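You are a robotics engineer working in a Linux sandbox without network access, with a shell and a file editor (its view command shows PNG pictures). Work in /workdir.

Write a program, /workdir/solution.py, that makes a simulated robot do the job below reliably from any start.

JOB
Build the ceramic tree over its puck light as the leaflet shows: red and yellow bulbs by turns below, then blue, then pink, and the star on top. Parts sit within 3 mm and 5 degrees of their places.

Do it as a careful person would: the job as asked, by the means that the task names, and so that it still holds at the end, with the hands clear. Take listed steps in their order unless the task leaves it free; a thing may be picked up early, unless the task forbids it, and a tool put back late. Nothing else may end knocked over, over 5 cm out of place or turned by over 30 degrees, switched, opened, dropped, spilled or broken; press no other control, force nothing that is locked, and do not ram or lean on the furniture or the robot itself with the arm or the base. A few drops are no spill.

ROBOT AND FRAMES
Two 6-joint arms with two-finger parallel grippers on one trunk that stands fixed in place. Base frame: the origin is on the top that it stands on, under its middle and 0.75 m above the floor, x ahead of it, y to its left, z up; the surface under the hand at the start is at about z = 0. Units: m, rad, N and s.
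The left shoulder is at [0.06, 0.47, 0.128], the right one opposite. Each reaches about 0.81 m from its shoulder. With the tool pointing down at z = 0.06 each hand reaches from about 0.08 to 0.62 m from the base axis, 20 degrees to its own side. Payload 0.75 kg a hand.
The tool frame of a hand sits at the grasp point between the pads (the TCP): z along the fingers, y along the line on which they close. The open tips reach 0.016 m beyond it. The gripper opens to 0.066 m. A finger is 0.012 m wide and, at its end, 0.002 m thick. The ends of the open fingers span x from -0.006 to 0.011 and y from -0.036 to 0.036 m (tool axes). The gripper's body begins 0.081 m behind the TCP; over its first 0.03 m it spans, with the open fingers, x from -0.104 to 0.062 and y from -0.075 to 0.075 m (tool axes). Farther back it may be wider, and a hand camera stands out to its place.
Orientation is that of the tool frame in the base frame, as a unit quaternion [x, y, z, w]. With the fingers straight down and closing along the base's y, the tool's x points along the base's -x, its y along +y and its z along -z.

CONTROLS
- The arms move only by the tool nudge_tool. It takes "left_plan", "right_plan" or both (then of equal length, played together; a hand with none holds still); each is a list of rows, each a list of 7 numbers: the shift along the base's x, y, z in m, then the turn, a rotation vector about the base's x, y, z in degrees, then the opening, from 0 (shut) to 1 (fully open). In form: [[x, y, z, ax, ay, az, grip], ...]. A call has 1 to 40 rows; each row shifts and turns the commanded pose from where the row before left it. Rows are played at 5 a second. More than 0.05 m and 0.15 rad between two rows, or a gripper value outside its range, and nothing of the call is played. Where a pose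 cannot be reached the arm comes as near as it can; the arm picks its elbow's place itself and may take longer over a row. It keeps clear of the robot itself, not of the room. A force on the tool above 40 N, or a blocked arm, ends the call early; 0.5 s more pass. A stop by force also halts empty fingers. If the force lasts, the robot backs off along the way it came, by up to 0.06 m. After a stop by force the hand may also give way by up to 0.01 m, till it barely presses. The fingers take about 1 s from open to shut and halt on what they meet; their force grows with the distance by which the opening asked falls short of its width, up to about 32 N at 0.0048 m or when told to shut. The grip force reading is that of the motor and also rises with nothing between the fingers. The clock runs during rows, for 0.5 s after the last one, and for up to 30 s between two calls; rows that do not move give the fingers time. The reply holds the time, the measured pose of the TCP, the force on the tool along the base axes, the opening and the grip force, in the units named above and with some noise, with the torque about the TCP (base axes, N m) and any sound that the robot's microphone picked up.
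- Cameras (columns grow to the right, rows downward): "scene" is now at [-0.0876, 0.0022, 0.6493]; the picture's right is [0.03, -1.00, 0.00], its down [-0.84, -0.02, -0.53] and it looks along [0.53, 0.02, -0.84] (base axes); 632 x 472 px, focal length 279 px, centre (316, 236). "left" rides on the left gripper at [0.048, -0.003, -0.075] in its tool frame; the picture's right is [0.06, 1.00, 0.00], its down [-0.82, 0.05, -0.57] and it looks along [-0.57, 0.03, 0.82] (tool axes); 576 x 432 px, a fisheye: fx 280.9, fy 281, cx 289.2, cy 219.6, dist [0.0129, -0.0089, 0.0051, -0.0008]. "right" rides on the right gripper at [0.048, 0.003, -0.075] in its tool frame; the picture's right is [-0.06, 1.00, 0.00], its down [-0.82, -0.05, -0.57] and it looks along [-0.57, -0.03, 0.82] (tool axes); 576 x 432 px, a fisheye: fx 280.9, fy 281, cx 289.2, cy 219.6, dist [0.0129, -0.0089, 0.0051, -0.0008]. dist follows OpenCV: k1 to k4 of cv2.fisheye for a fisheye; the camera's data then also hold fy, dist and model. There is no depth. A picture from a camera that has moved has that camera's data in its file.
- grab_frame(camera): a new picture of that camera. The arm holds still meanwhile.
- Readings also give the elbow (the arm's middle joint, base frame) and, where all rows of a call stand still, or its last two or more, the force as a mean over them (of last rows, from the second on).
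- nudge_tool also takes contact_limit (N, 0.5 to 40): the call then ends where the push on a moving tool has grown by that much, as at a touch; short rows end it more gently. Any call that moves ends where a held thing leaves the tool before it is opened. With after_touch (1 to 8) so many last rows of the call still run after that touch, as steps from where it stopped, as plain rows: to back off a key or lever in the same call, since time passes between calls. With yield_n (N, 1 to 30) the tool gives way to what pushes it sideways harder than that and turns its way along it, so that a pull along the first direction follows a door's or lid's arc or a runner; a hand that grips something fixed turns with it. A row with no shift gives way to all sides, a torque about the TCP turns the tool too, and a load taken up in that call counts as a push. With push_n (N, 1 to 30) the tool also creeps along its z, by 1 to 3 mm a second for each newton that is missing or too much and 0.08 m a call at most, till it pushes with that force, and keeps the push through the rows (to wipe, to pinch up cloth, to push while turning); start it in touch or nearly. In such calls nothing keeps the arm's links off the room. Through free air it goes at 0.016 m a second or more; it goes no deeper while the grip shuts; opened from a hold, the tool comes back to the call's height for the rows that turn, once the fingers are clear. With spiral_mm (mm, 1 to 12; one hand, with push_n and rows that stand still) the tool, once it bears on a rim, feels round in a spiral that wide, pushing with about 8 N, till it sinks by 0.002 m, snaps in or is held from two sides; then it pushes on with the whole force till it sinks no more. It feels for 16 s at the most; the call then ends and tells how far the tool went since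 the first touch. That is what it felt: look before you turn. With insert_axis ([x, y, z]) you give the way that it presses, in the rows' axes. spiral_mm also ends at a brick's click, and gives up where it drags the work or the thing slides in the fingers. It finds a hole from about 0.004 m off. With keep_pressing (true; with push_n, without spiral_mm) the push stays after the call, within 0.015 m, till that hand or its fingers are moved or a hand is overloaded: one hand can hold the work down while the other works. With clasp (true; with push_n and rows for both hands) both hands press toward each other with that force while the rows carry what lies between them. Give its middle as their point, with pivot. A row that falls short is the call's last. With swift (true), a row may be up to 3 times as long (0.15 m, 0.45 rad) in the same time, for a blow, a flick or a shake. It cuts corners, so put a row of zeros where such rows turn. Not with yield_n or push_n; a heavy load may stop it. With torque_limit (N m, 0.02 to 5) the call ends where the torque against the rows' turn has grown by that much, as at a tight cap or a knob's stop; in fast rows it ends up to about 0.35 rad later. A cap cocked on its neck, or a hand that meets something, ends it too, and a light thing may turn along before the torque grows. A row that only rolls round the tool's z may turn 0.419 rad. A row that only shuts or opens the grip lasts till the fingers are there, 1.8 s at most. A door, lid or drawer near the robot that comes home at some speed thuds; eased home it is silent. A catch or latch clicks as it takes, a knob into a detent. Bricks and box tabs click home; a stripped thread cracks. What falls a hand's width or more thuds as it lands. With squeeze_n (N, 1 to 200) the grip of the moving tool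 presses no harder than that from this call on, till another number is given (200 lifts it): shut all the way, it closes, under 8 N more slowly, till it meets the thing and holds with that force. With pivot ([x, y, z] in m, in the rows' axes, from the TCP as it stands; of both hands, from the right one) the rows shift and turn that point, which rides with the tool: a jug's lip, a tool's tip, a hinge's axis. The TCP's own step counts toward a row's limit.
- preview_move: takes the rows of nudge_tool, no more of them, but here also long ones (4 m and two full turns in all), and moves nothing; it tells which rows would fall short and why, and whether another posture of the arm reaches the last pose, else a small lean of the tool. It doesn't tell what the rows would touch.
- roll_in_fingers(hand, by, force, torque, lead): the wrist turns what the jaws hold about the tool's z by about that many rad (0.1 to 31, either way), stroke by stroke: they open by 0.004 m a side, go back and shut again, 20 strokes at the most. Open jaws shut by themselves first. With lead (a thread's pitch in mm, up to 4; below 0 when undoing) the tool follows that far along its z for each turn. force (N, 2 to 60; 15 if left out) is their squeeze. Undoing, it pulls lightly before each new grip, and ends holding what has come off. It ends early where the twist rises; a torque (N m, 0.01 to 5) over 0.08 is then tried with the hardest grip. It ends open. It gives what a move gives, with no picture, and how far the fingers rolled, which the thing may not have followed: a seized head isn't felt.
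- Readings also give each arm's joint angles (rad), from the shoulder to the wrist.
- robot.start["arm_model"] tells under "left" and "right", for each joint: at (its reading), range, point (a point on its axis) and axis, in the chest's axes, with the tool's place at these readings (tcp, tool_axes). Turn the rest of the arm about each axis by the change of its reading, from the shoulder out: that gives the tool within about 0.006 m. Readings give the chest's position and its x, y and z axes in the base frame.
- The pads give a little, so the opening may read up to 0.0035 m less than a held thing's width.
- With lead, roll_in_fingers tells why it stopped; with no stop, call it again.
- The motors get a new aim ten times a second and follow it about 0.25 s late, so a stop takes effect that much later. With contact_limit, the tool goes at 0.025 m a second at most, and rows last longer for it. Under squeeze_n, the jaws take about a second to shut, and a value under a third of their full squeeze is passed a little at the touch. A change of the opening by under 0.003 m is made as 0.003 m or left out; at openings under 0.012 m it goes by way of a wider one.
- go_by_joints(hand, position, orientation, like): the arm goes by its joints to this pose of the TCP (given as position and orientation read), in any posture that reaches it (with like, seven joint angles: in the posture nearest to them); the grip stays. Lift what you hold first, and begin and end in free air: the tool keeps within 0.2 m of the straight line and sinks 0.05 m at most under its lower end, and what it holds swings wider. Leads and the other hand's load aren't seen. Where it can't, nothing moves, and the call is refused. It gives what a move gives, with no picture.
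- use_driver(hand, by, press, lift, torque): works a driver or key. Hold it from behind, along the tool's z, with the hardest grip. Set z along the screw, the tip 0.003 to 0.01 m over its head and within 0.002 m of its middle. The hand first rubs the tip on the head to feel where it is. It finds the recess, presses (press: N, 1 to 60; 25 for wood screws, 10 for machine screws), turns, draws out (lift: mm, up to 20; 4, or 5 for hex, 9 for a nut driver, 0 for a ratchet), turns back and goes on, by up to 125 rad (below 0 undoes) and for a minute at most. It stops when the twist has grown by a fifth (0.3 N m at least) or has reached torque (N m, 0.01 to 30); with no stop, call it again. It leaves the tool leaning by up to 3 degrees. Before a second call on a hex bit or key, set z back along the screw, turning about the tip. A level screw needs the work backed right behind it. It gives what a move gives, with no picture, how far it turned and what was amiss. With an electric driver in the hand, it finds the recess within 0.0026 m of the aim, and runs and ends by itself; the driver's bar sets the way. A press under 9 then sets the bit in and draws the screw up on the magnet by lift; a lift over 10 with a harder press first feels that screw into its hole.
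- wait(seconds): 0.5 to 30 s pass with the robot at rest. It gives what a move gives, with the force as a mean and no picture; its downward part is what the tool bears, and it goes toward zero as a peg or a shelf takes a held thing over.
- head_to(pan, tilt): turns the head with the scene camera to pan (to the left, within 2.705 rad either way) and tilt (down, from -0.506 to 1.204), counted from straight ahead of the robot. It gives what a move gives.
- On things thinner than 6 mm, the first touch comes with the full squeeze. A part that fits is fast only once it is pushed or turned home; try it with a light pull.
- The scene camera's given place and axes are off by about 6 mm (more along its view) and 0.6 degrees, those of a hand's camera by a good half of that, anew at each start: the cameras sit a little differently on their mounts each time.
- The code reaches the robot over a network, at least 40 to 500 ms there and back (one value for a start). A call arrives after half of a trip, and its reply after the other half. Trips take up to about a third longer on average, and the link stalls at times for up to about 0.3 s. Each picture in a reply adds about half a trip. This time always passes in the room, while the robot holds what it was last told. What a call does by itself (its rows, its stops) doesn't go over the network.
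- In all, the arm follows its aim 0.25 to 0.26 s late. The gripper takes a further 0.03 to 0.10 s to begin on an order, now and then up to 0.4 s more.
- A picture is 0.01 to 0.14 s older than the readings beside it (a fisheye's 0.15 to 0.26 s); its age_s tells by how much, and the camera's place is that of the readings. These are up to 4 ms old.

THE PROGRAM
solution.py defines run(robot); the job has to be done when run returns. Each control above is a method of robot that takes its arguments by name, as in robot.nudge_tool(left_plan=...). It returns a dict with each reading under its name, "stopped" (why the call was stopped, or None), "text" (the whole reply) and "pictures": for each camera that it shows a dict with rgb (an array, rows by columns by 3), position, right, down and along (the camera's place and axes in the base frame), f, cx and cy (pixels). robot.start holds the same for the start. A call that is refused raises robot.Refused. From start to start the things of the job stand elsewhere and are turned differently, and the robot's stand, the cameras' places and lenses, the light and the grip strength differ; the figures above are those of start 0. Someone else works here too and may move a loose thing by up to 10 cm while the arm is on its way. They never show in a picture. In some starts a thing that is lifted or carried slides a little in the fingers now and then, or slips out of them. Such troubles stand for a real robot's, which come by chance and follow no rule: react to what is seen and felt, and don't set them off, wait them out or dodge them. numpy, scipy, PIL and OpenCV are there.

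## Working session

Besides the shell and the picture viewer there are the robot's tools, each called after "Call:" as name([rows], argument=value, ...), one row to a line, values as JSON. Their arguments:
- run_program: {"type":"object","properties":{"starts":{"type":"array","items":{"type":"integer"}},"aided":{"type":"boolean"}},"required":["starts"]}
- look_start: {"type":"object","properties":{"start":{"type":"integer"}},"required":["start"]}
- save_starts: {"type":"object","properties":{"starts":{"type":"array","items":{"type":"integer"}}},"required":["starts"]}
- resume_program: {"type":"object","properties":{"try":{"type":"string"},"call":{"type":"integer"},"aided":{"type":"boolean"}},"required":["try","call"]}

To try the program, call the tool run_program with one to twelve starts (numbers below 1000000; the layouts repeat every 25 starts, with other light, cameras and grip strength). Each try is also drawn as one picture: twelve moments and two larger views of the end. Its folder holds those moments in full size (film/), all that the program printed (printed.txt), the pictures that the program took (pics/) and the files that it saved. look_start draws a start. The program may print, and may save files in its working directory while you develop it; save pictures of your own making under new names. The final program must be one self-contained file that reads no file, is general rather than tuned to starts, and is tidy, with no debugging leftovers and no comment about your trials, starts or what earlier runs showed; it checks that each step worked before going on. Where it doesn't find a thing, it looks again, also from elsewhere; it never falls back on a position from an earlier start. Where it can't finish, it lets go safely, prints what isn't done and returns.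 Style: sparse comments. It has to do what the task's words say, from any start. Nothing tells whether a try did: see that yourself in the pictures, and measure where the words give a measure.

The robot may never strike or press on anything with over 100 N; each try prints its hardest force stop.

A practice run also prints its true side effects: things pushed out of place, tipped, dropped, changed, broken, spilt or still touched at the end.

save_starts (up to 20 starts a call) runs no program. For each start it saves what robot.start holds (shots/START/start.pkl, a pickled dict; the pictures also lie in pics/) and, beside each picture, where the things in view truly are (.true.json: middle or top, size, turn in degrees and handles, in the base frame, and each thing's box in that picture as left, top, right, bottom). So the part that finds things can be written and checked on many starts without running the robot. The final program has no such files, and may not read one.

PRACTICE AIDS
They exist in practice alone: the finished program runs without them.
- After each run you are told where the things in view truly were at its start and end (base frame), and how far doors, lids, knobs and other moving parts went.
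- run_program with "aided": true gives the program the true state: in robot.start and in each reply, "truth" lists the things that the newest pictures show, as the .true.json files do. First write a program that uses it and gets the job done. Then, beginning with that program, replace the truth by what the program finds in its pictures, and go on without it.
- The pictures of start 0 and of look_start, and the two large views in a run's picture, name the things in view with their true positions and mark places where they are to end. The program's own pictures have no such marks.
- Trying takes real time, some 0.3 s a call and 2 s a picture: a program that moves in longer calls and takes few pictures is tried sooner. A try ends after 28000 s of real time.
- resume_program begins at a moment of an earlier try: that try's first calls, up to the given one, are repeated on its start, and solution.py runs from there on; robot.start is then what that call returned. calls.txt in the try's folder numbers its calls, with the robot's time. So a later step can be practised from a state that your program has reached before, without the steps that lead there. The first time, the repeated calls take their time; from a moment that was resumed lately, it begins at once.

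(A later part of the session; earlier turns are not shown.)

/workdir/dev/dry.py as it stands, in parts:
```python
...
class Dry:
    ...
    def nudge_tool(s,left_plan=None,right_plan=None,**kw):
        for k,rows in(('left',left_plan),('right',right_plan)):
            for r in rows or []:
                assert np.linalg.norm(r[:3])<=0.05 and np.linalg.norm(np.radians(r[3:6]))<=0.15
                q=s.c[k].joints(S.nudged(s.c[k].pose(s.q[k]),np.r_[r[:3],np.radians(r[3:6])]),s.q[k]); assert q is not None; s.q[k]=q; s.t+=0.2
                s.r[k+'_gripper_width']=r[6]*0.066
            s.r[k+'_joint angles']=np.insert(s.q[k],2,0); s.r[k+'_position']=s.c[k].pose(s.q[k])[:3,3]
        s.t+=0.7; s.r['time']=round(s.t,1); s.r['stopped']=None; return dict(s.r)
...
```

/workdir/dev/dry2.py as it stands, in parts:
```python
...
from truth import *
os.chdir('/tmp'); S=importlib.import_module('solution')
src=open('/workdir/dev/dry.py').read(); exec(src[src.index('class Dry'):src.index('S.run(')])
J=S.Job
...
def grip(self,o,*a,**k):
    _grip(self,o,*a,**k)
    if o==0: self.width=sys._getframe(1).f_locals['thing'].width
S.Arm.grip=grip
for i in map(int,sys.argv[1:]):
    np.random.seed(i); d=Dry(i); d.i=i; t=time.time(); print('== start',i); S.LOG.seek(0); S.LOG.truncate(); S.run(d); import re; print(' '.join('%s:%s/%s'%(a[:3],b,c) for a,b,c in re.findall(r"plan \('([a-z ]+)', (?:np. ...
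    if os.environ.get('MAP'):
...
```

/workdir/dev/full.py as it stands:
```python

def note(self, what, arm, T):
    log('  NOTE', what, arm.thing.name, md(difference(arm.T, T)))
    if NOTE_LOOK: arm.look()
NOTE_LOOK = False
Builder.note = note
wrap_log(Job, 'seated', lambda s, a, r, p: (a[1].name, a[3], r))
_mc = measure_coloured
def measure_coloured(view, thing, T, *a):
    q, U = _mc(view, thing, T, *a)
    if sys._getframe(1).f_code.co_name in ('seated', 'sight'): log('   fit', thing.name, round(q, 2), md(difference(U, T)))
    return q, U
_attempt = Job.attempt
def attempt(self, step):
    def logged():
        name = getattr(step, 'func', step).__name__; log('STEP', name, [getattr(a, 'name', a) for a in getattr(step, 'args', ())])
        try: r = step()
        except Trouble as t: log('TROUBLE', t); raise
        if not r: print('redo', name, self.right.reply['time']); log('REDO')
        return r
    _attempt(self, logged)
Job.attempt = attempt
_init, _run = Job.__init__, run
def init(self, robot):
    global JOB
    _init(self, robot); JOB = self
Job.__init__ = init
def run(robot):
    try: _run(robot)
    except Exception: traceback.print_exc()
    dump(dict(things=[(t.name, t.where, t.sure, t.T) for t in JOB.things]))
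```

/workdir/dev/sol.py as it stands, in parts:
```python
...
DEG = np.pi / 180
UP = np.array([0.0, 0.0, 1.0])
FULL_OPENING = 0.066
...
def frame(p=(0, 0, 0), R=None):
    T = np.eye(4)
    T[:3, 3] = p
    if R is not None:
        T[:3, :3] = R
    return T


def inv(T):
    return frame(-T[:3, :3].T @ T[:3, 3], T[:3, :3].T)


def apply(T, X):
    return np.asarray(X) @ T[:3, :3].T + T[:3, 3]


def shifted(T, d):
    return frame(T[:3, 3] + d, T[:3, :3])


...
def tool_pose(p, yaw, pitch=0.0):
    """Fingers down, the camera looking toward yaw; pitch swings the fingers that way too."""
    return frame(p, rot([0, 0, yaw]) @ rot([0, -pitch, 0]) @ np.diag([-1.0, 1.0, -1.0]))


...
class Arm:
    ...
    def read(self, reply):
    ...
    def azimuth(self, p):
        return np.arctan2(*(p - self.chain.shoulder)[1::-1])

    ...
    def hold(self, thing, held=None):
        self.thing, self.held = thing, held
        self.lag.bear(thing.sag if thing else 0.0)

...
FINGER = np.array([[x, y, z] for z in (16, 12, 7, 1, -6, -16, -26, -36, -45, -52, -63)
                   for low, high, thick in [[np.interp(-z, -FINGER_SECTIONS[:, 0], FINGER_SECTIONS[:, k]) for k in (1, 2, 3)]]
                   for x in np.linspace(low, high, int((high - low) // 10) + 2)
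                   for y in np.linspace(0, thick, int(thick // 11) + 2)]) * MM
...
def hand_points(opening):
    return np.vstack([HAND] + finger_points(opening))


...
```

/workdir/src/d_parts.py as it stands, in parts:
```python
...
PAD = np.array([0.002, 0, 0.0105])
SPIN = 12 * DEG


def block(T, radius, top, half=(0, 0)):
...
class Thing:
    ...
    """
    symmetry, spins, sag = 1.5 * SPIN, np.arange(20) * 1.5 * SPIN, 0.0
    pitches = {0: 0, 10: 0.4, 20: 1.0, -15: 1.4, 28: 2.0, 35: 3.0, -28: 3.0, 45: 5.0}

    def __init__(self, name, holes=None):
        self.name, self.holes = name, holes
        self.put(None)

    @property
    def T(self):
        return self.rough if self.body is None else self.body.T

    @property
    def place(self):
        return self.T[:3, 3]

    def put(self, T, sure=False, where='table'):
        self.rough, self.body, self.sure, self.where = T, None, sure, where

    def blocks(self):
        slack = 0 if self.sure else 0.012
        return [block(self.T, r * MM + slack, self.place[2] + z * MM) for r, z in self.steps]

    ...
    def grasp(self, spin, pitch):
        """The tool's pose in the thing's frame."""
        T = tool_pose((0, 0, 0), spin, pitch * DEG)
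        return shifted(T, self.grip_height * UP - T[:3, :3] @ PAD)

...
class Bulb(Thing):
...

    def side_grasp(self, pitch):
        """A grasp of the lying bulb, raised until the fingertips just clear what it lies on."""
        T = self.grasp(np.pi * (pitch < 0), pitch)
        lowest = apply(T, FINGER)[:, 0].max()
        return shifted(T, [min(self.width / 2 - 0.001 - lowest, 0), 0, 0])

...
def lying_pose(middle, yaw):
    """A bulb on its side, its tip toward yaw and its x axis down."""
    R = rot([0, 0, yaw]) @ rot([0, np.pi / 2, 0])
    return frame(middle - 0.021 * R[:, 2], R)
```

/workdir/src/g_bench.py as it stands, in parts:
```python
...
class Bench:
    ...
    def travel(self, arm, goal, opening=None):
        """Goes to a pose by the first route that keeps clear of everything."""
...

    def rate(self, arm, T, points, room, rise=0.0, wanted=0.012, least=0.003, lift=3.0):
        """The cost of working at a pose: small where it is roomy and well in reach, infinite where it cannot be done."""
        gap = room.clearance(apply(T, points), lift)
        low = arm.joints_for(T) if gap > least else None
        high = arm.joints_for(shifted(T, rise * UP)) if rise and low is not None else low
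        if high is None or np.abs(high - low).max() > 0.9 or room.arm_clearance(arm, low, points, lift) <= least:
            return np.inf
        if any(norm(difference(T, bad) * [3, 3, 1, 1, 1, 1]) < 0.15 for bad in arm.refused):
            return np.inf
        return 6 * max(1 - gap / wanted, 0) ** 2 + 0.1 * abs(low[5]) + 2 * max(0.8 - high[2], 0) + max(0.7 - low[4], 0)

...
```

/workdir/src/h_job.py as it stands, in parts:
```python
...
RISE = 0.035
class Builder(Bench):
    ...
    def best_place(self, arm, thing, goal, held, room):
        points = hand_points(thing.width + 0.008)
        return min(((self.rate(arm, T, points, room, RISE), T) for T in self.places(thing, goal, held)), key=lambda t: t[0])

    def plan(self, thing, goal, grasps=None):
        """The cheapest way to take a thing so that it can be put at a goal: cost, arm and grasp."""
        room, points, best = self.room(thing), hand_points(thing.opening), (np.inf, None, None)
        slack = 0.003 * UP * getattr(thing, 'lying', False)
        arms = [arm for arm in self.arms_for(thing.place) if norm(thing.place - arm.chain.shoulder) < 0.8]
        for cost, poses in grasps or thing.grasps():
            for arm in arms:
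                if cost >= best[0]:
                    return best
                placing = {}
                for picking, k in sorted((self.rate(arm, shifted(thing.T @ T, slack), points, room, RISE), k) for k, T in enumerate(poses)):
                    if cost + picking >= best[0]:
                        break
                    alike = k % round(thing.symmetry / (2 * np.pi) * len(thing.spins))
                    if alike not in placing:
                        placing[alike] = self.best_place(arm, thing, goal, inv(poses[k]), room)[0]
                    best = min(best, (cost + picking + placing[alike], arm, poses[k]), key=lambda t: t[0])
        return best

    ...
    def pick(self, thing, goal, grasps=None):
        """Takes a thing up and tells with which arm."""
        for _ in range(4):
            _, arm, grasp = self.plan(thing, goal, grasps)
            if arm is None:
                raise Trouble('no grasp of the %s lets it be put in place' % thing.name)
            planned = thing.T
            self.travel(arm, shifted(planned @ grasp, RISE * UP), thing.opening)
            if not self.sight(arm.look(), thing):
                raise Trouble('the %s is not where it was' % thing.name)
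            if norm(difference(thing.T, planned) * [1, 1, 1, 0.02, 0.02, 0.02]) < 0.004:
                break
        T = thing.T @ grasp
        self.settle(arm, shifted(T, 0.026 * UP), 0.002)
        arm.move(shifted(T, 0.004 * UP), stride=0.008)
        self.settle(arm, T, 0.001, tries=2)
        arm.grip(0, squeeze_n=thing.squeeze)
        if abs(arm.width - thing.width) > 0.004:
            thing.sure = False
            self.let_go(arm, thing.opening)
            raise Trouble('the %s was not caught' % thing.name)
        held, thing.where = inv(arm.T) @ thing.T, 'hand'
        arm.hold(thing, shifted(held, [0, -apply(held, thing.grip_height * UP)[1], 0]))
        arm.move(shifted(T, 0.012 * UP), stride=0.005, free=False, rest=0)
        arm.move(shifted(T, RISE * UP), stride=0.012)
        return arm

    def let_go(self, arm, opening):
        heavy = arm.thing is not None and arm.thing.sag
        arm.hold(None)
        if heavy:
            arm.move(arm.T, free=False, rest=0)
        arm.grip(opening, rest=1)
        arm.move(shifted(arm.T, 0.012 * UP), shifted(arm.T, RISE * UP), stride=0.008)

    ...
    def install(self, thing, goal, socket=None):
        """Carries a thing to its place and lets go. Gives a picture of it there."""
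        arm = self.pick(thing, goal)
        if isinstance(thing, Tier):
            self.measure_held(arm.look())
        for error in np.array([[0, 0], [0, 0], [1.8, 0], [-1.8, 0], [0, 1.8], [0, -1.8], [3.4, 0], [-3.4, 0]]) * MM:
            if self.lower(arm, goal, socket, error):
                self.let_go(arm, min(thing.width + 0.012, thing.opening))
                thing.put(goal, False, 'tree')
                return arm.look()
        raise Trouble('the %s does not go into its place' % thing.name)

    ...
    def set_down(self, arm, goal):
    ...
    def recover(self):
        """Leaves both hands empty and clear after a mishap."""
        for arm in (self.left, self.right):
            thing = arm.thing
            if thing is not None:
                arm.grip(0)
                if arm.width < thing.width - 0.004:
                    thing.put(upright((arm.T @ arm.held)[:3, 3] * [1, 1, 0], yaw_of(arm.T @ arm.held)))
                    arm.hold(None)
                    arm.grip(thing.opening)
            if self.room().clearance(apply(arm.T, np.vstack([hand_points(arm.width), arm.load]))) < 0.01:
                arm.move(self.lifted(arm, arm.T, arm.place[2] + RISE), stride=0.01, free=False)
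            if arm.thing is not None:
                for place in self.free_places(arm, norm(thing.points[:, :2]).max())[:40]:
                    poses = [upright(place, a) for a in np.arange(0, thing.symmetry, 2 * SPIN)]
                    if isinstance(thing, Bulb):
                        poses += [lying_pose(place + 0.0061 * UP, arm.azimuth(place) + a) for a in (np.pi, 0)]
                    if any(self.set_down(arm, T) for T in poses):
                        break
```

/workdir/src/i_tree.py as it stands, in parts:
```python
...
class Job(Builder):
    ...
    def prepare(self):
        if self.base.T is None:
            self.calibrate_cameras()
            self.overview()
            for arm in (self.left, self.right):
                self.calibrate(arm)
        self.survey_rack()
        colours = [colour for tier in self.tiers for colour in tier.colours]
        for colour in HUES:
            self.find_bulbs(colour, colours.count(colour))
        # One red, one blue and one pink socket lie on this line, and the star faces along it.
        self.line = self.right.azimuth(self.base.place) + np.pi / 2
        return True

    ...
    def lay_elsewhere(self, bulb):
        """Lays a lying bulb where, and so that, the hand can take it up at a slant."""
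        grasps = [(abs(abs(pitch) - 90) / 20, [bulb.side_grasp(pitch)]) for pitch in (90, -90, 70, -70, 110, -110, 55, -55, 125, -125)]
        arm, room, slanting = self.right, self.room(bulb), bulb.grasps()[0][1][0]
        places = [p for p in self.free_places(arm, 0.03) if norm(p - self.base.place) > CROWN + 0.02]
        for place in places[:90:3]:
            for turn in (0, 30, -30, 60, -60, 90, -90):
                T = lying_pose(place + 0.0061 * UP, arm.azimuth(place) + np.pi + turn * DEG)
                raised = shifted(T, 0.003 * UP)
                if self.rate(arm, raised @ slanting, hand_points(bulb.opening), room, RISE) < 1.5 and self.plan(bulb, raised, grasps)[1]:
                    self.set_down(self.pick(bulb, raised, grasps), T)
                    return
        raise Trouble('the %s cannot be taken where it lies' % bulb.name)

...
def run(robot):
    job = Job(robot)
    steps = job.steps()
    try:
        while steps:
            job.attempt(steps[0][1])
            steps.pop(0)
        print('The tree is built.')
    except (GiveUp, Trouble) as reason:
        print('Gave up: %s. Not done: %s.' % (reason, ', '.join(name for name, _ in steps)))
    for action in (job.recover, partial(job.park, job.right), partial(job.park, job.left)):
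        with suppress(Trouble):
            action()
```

View /workdir/v/a.png

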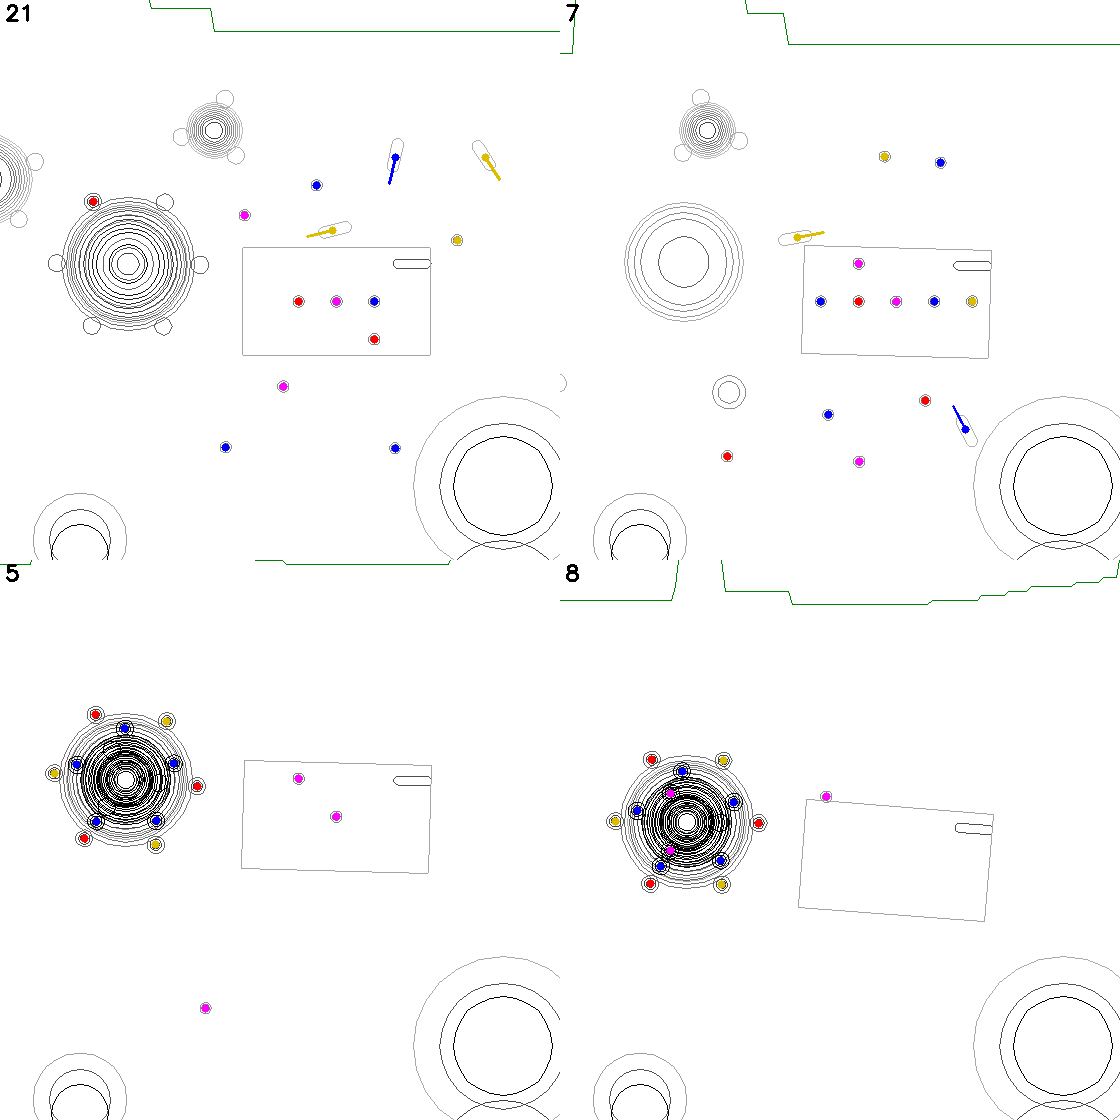

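```bash
cd /workdir && python3 - <<'E'
def sub(f,a,b,n=1):
    s=open(f).read(); assert a in s,(f,a); open(f,'w').write(s.replace(a,b) if n==0 else s.replace(a,b,n))
f='src/i_tree.py'
sub(f,"self.right.azimuth(self.base.place) + np.pi / 2","self.right.azimuth(self.base.place) + 60 * DEG")
sub(f,'''        grasps = [(abs(abs(pitch) - 90) / 20, [bulb.side_grasp(pitch)]) for pitch in (90, -90, 70, -70, 110, -110, 55, -55, 125, -125)]
        arm, room, slanting = self.right, self.room(bulb), bulb.grasps()[0][1][0]
''','''        arm, room, slanting = self.right, self.room(bulb), bulb.grasps()[0][1][0]
''')
sub(f,'''                if self.rate(arm, raised @ slanting, hand_points(bulb.opening), room, RISE) < 1.5 and self.plan(bulb, raised, grasps)[1]:
                    self.set_down(self.pick(bulb, raised, grasps), T)
                    return
''','''                useful = self.rate(arm, raised @ slanting, hand_points(bulb.width + PLAY), room, RISE) < 1.5
                if useful and self.plan(bulb, raised, bulb.flat_grasps())[1]:
                    self.set_down(self.pick(bulb, raised, bulb.flat_grasps()), T)
                    return
''')
f='src/d_parts.py'
sub(f,'''    @property
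    def opening(self):
        return self.width + 0.016 if self.width < 0.02 else FULL_OPENING

''','''    def span(self, grasp):
        return self.width

''')
sub(f,"SPIN = 12 * DEG\n","SPIN = 12 * DEG\nPLAY = 0.016\n")
s=open(f).read(); a=s.index('    def side_grasp'); b=s.index('    def blocks',a)
s=s[:a]+'''    def span(self, grasp):
        return 0.0365 if abs(grasp[2, 1]) > 0.7 else self.width

    def side_grasp(self, yaw, pitch, height):
        """A grasp of the lying bulb, raised until the fingertips just clear what it lies on."""
        T = tool_pose((0, 0, 0), yaw * DEG, pitch * DEG)
        T = shifted(T, -T[:3, :3] @ PAD)
        T = shifted(T, max(0.001 - self.width / 2 - apply(T, FINGER)[:, 2].min(), 0) * UP)
        return shifted(frame(R=lying_pose(np.zeros(3), 0)[:3, :3].T) @ T, height * UP)

    def grasps(self):
        if not self.lying:
            return super().grasps()
        return [(cost, [self.side_grasp(180, pitch, 0.020)]) for pitch, cost in {48: 0, 42: 0.7, 53: 1.0, 36: 2.0}.items()]

    def flat_grasps(self):
        """Grasps for carrying it on its side: across it, or from end to end."""
        return sorted([(abs(pitch) / 20 + 3 * endwise, [self.side_grasp(yaw + 90 * endwise, pitch, 0.020 - 0.0018 * endwise)])
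                       for endwise in (0, 1) for yaw in (0, 180) for pitch in (0, 20, -20, 35, -35)], key=lambda t: t[0])

'''+s[b:]
open(f,'w').write(s)
f='src/h_job.py'
sub(f,"points = hand_points(thing.width + 0.008)","points = hand_points(thing.span(inv(held)) + 0.010)")
sub(f,"room, points, best = self.room(thing), hand_points(thing.opening), (np.inf, None, None)","room, best = self.room(thing), (np.inf, None, None)")
sub(f,"                placing = {}\n","                points, placing = hand_points(thing.span(poses[0]) + PLAY), {}\n")
sub(f,"            planned = thing.T\n            self.travel(arm, shifted(planned @ grasp, RISE * UP), thing.opening)","            planned, span = thing.T, thing.span(grasp)\n            self.travel(arm, shifted(planned @ grasp, RISE * UP), span + PLAY)")
sub(f,"abs(arm.width - thing.width) > 0.004:\n            thing.sure = False\n            self.let_go(arm, thing.opening)","abs(arm.width - span) > 0.004:\n            thing.sure = False\n            self.let_go(arm)")
sub(f,"        arm.hold(thing, shifted(held, [0, -apply(held, thing.grip_height * UP)[1], 0]))","        arm.hold(thing, shifted(held, [0, -apply(held, grasp[:3, 3] @ UP * UP)[1], 0]))")
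sub(f,"apply(held, grasp[:3, 3] @ UP * UP)[1]","apply(held, apply(grasp, PAD)[2] * UP)[1]")
sub(f,"def let_go(self, arm, opening):","def let_go(self, arm):")
sub(f,"arm.grip(opening, rest=1)","arm.grip(arm.width + 0.012, rest=1)")
sub(f,"self.let_go(arm, min(thing.width + 0.012, thing.opening))","self.let_go(arm)")
sub(f,"self.let_go(arm, thing.opening)","self.let_go(arm)")
sub(f,"arm.grip(thing.opening)","arm.grip(PLAY)")
sub('src/g_bench.py',"wanted=0.012, least=0.003, lift=3.0","wanted=0.012, least=0.0005, lift=3.0")
sub('src/g_bench.py',"return 6 * max(1 - gap / wanted, 0) ** 2 +","return 8 * max(1 - gap / wanted, 0) ** 3 + 2 * max(1 - gap / wanted, 0) ** 2 +")
s=open('dev/dry2.py').read()
s=s.replace("self.width=sys._getframe(1).f_locals['thing'].width","self.width=self.robot.w=sys._getframe(1).f_locals['span']")
s=s.replace("import re; print(' '.join(","import re; print('costly',' '.join(").replace('(?=   move)','(?= +move)').replace(r"\\S+ (\\S+)",r"\S+ (\S+)")
open('dev/dry2.py','w').write(s)
s=open('dev/dry.py').read()
s=s.replace("=r[6]*0.066","=r[6]*0.066 or getattr(s,'w',0)")
open('dev/dry.py','w').write(s)
E
./mk.sh dev/full.py && cd dev && sed -i "s#os.chdir('/tmp')#D='/tmp/d%d'%os.getpid(); os.mkdir(D); os.chdir(D)#; s#open('/tmp/log.txt')#open('log.txt')#" dry2.py && (timeout 550 python3 dry2.py 21 7 5 8 0 1 2 3 4 6 9 10 11 2>&1 | uniq | cut -c1-150 > /tmp/o1 & timeout 550 python3 dry2.py 12 13 14 15 16 17 18 19 20 22 23 24 2>&1 | uniq | cut -c1-150 > /tmp/o2; wait; cat /tmp/o1 /tmp/o2 | tr '\n' ' ' | sed 's/== /\n/g; s/The tree is built./OK/g')
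```

```text
Traceback (most recent call last):   File "/workdir/solution.py", line 1955, in attempt     if step():        ~~~~^^   File "/workdir/solution.py", line 2031, in logged     try: r = step()              ~~~~^^   File "/workdir/solution.py", line 1936, in fit_bulb     return self.confirm(self.install(bulb, goals[socket], (tier, socket)), bulb, tier, socket)                         ~~~~~~~~~~~~^^^^^^^^^^^^^^^^^^^^^^^^^^^^^^^^^^^^^   File "/workdir/solution.py", line 1702, in install     if self.lower(arm, goal, socket, error):        ~~~~~~~~~~^^^^^^^^^^^^^^^^^^^^^^^^^^   File "/workdir/solution.py", line 1679, in lower     spin = self.hover(arm, thing, goal)   File "/workdir/solution.py", line 1665, in hover     self.travel(arm, above)     ~~~~~~~~~~~^^^^^^^^^^^^   File "/workdir/solution.py", line 1321, in travel     raise Trouble('the %s arm has no clear way' % arm.side) solution.Trouble: the right arm has no clear way  During handling of the above exception, another exception occurred:  Traceback (most recent call last):   File "/workdir/solution.py", line 2043, in run     try: _run(robot)          ~~~~^^^^^^^   File "/workdir/solution.py", line 1968, in run     job.attempt(steps[0][1])     ~~~~~~~~~~~^^^^^^^^^^^^^   File "/workdir/solution.py", line 2035, in attempt     _attempt(self, logged)     ~~~~~~~~^^^^^^^^^^^^^^   File "/workdir/solution.py", line 1959, in attempt     self.recover()     ~~~~~~~~~~~~^^   File "/workdir/solution.py", line 1732, in recover     arm.grip(0)     ~~~~~~~~^^^   File "/workdir/dev/dry2.py", line 43, in grip     if o==0: self.width=self.robot.w=sys._getframe(1).f_locals['span']                                      ~~~~~~~~~~~~~~~~~~~~~~~~~^^^^^^^^ KeyError: "local variable ''span'' is not defined" 
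start 21 redo fit_bulb 248.6 OK costly yel:5.74/90 sim 726 s, cpu 25 s, views 93 
start 7 OK costly yel:4.82/90 blu:2.51/54 sim 670 s, cpu 21 s, views 89 
start 5 OK costly pin:3.19/10 pin:7.06/10 sim 618 s, cpu 21 s, views 87 
start 8 OK costly yel:1.96/20 pin:12.11/35 sim 618 s, cpu 19 s, views 87 
start 0 OK costly  sim 619 s, cpu 17 s, views 87 
start 1 OK costly yel:1.82/10 sim 615 s, cpu 20 s, views 87 
start 2 OK costly  sim 614 s, cpu 19 s, views 87 
start 3 the right arm has no clear way costly red:4.5/48 sim 151 s, cpu 4 s, views 27 
start 4 OK costly yel:2.06/20 sim 640 s, cpu 20 s, views 87 
start 6 OK costly  sim 636 s, cpu 18 s, views 87 
start 9 OK costly  sim 632 s, cpu 18 s, views 87 
start 10 OK costly  sim 621 s, cpu 18 s, views 87 
start 11 OK costly blu:1.58/10 sim 616 s, cpu 15 s, views 87 Traceback (most recent call last):   File "/workdir/solution.py", line 2043, in run     try: _run(robot)          ~~~~^^^^^^^   File "/workdir/solution.py", line 1968, in run     job.attempt(steps[0][1])     ~~~~~~~~~~~^^^^^^^^^^^^^   File "/workdir/solution.py", line 2035, in attempt     _attempt(self, logged)     ~~~~~~~~^^^^^^^^^^^^^^   File "/workdir/solution.py", line 1955, in attempt     if step():        ~~~~^^   File "/workdir/solution.py", line 2031, in logged     try: r = step()              ~~~~^^   File "/workdir/solution.py", line 1825, in prepare     self.overview()     ~~~~~~~~~~~~~^^   File "/workdir/dev/dry2.py", line 34, in overview     c=np.array(x['centre']); b=min([b for b in todo if b.colour in x['name']],key=lambda b:S.norm(b.place-c)); todo.remove(b)                                ~~~^^^^^^^^^^^^^^^^^^^^^^^^^^^^^^^^^^^^^^^^^^^^^^^^^^^^^^^^^^^^^^^^^^^^^^^^^^^ ValueError: min() iterable argument is empty 
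start 12 OK costly  sim 633 s, cpu 19 s, views 87 
start 13 OK costly pin:3.3/10 pin:7.17/10 sim 637 s, cpu 21 s, views 87 
start 14 redo fit_bulb 189.8 OK costly  sim 655 s, cpu 20 s, views 89 
start 15 OK costly  sim 618 s, cpu 18 s, views 87 
start 16 OK costly  sim 619 s, cpu 18 s, views 87 
start 17 OK costly pin:3.15/10 pin:7.02/10 sim 604 s, cpu 19 s, views 87 
start 18 OK costly pin:3.21/10 pin:7.14/10 sim 624 s, cpu 22 s, views 87 
start 19 OK costly red:1.91/20 sim 627 s, cpu 20 s, views 87 
start 20 redo fit_bulb 544.0 OK costly pin:2.46/110 sim 670 s, cpu 19 s, views 89 
start 22 OK costly blu:1.72/15 sim 642 s, cpu 18 s, views 87 
start 23 costly  sim 6 s, cpu 1 s, views 0 
start 24 OK costly  sim 628 s, cpu 17 s, views 87 
```

```bash
cd /workdir; ls; wc -l src/*.py; cat mk.sh build.sh; ls runs | tail
```

```text
build.sh
dev
mk.sh
mont.py
pics
runs
shots
solution.py
src
start0
truth.py
v
zoom.py
  292 src/a_core.py
  136 src/b_calib.py
  185 src/c_arm.py
  167 src/d_holes.py
  189 src/d_parts.py
  198 src/e_scene.py
   71 src/f_room.py
  313 src/g_bench.py
  194 src/h_job.py
  230 src/i_tree.py
 1975 total
#!/bin/sh
# mk.sh file... : solution.py = sources + dev hooks + the given files
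cd /workdir && ./build.sh && cat dev/sol.py dev/hooks.py "$@" > solution.py && python3 -c "import ast;ast.parse(open('/workdir/solution.py').read())"
#!/bin/sh
cd /workdir && cat src/*.py > dev/sol.py && python3 -c "import ast;ast.parse(open('/workdir/dev/sol.py').read())"
007_start24
007_start6
008_start0
009_start0
009_start13
009_start3
010_start0
010_start1
010_start2
011_start0
```

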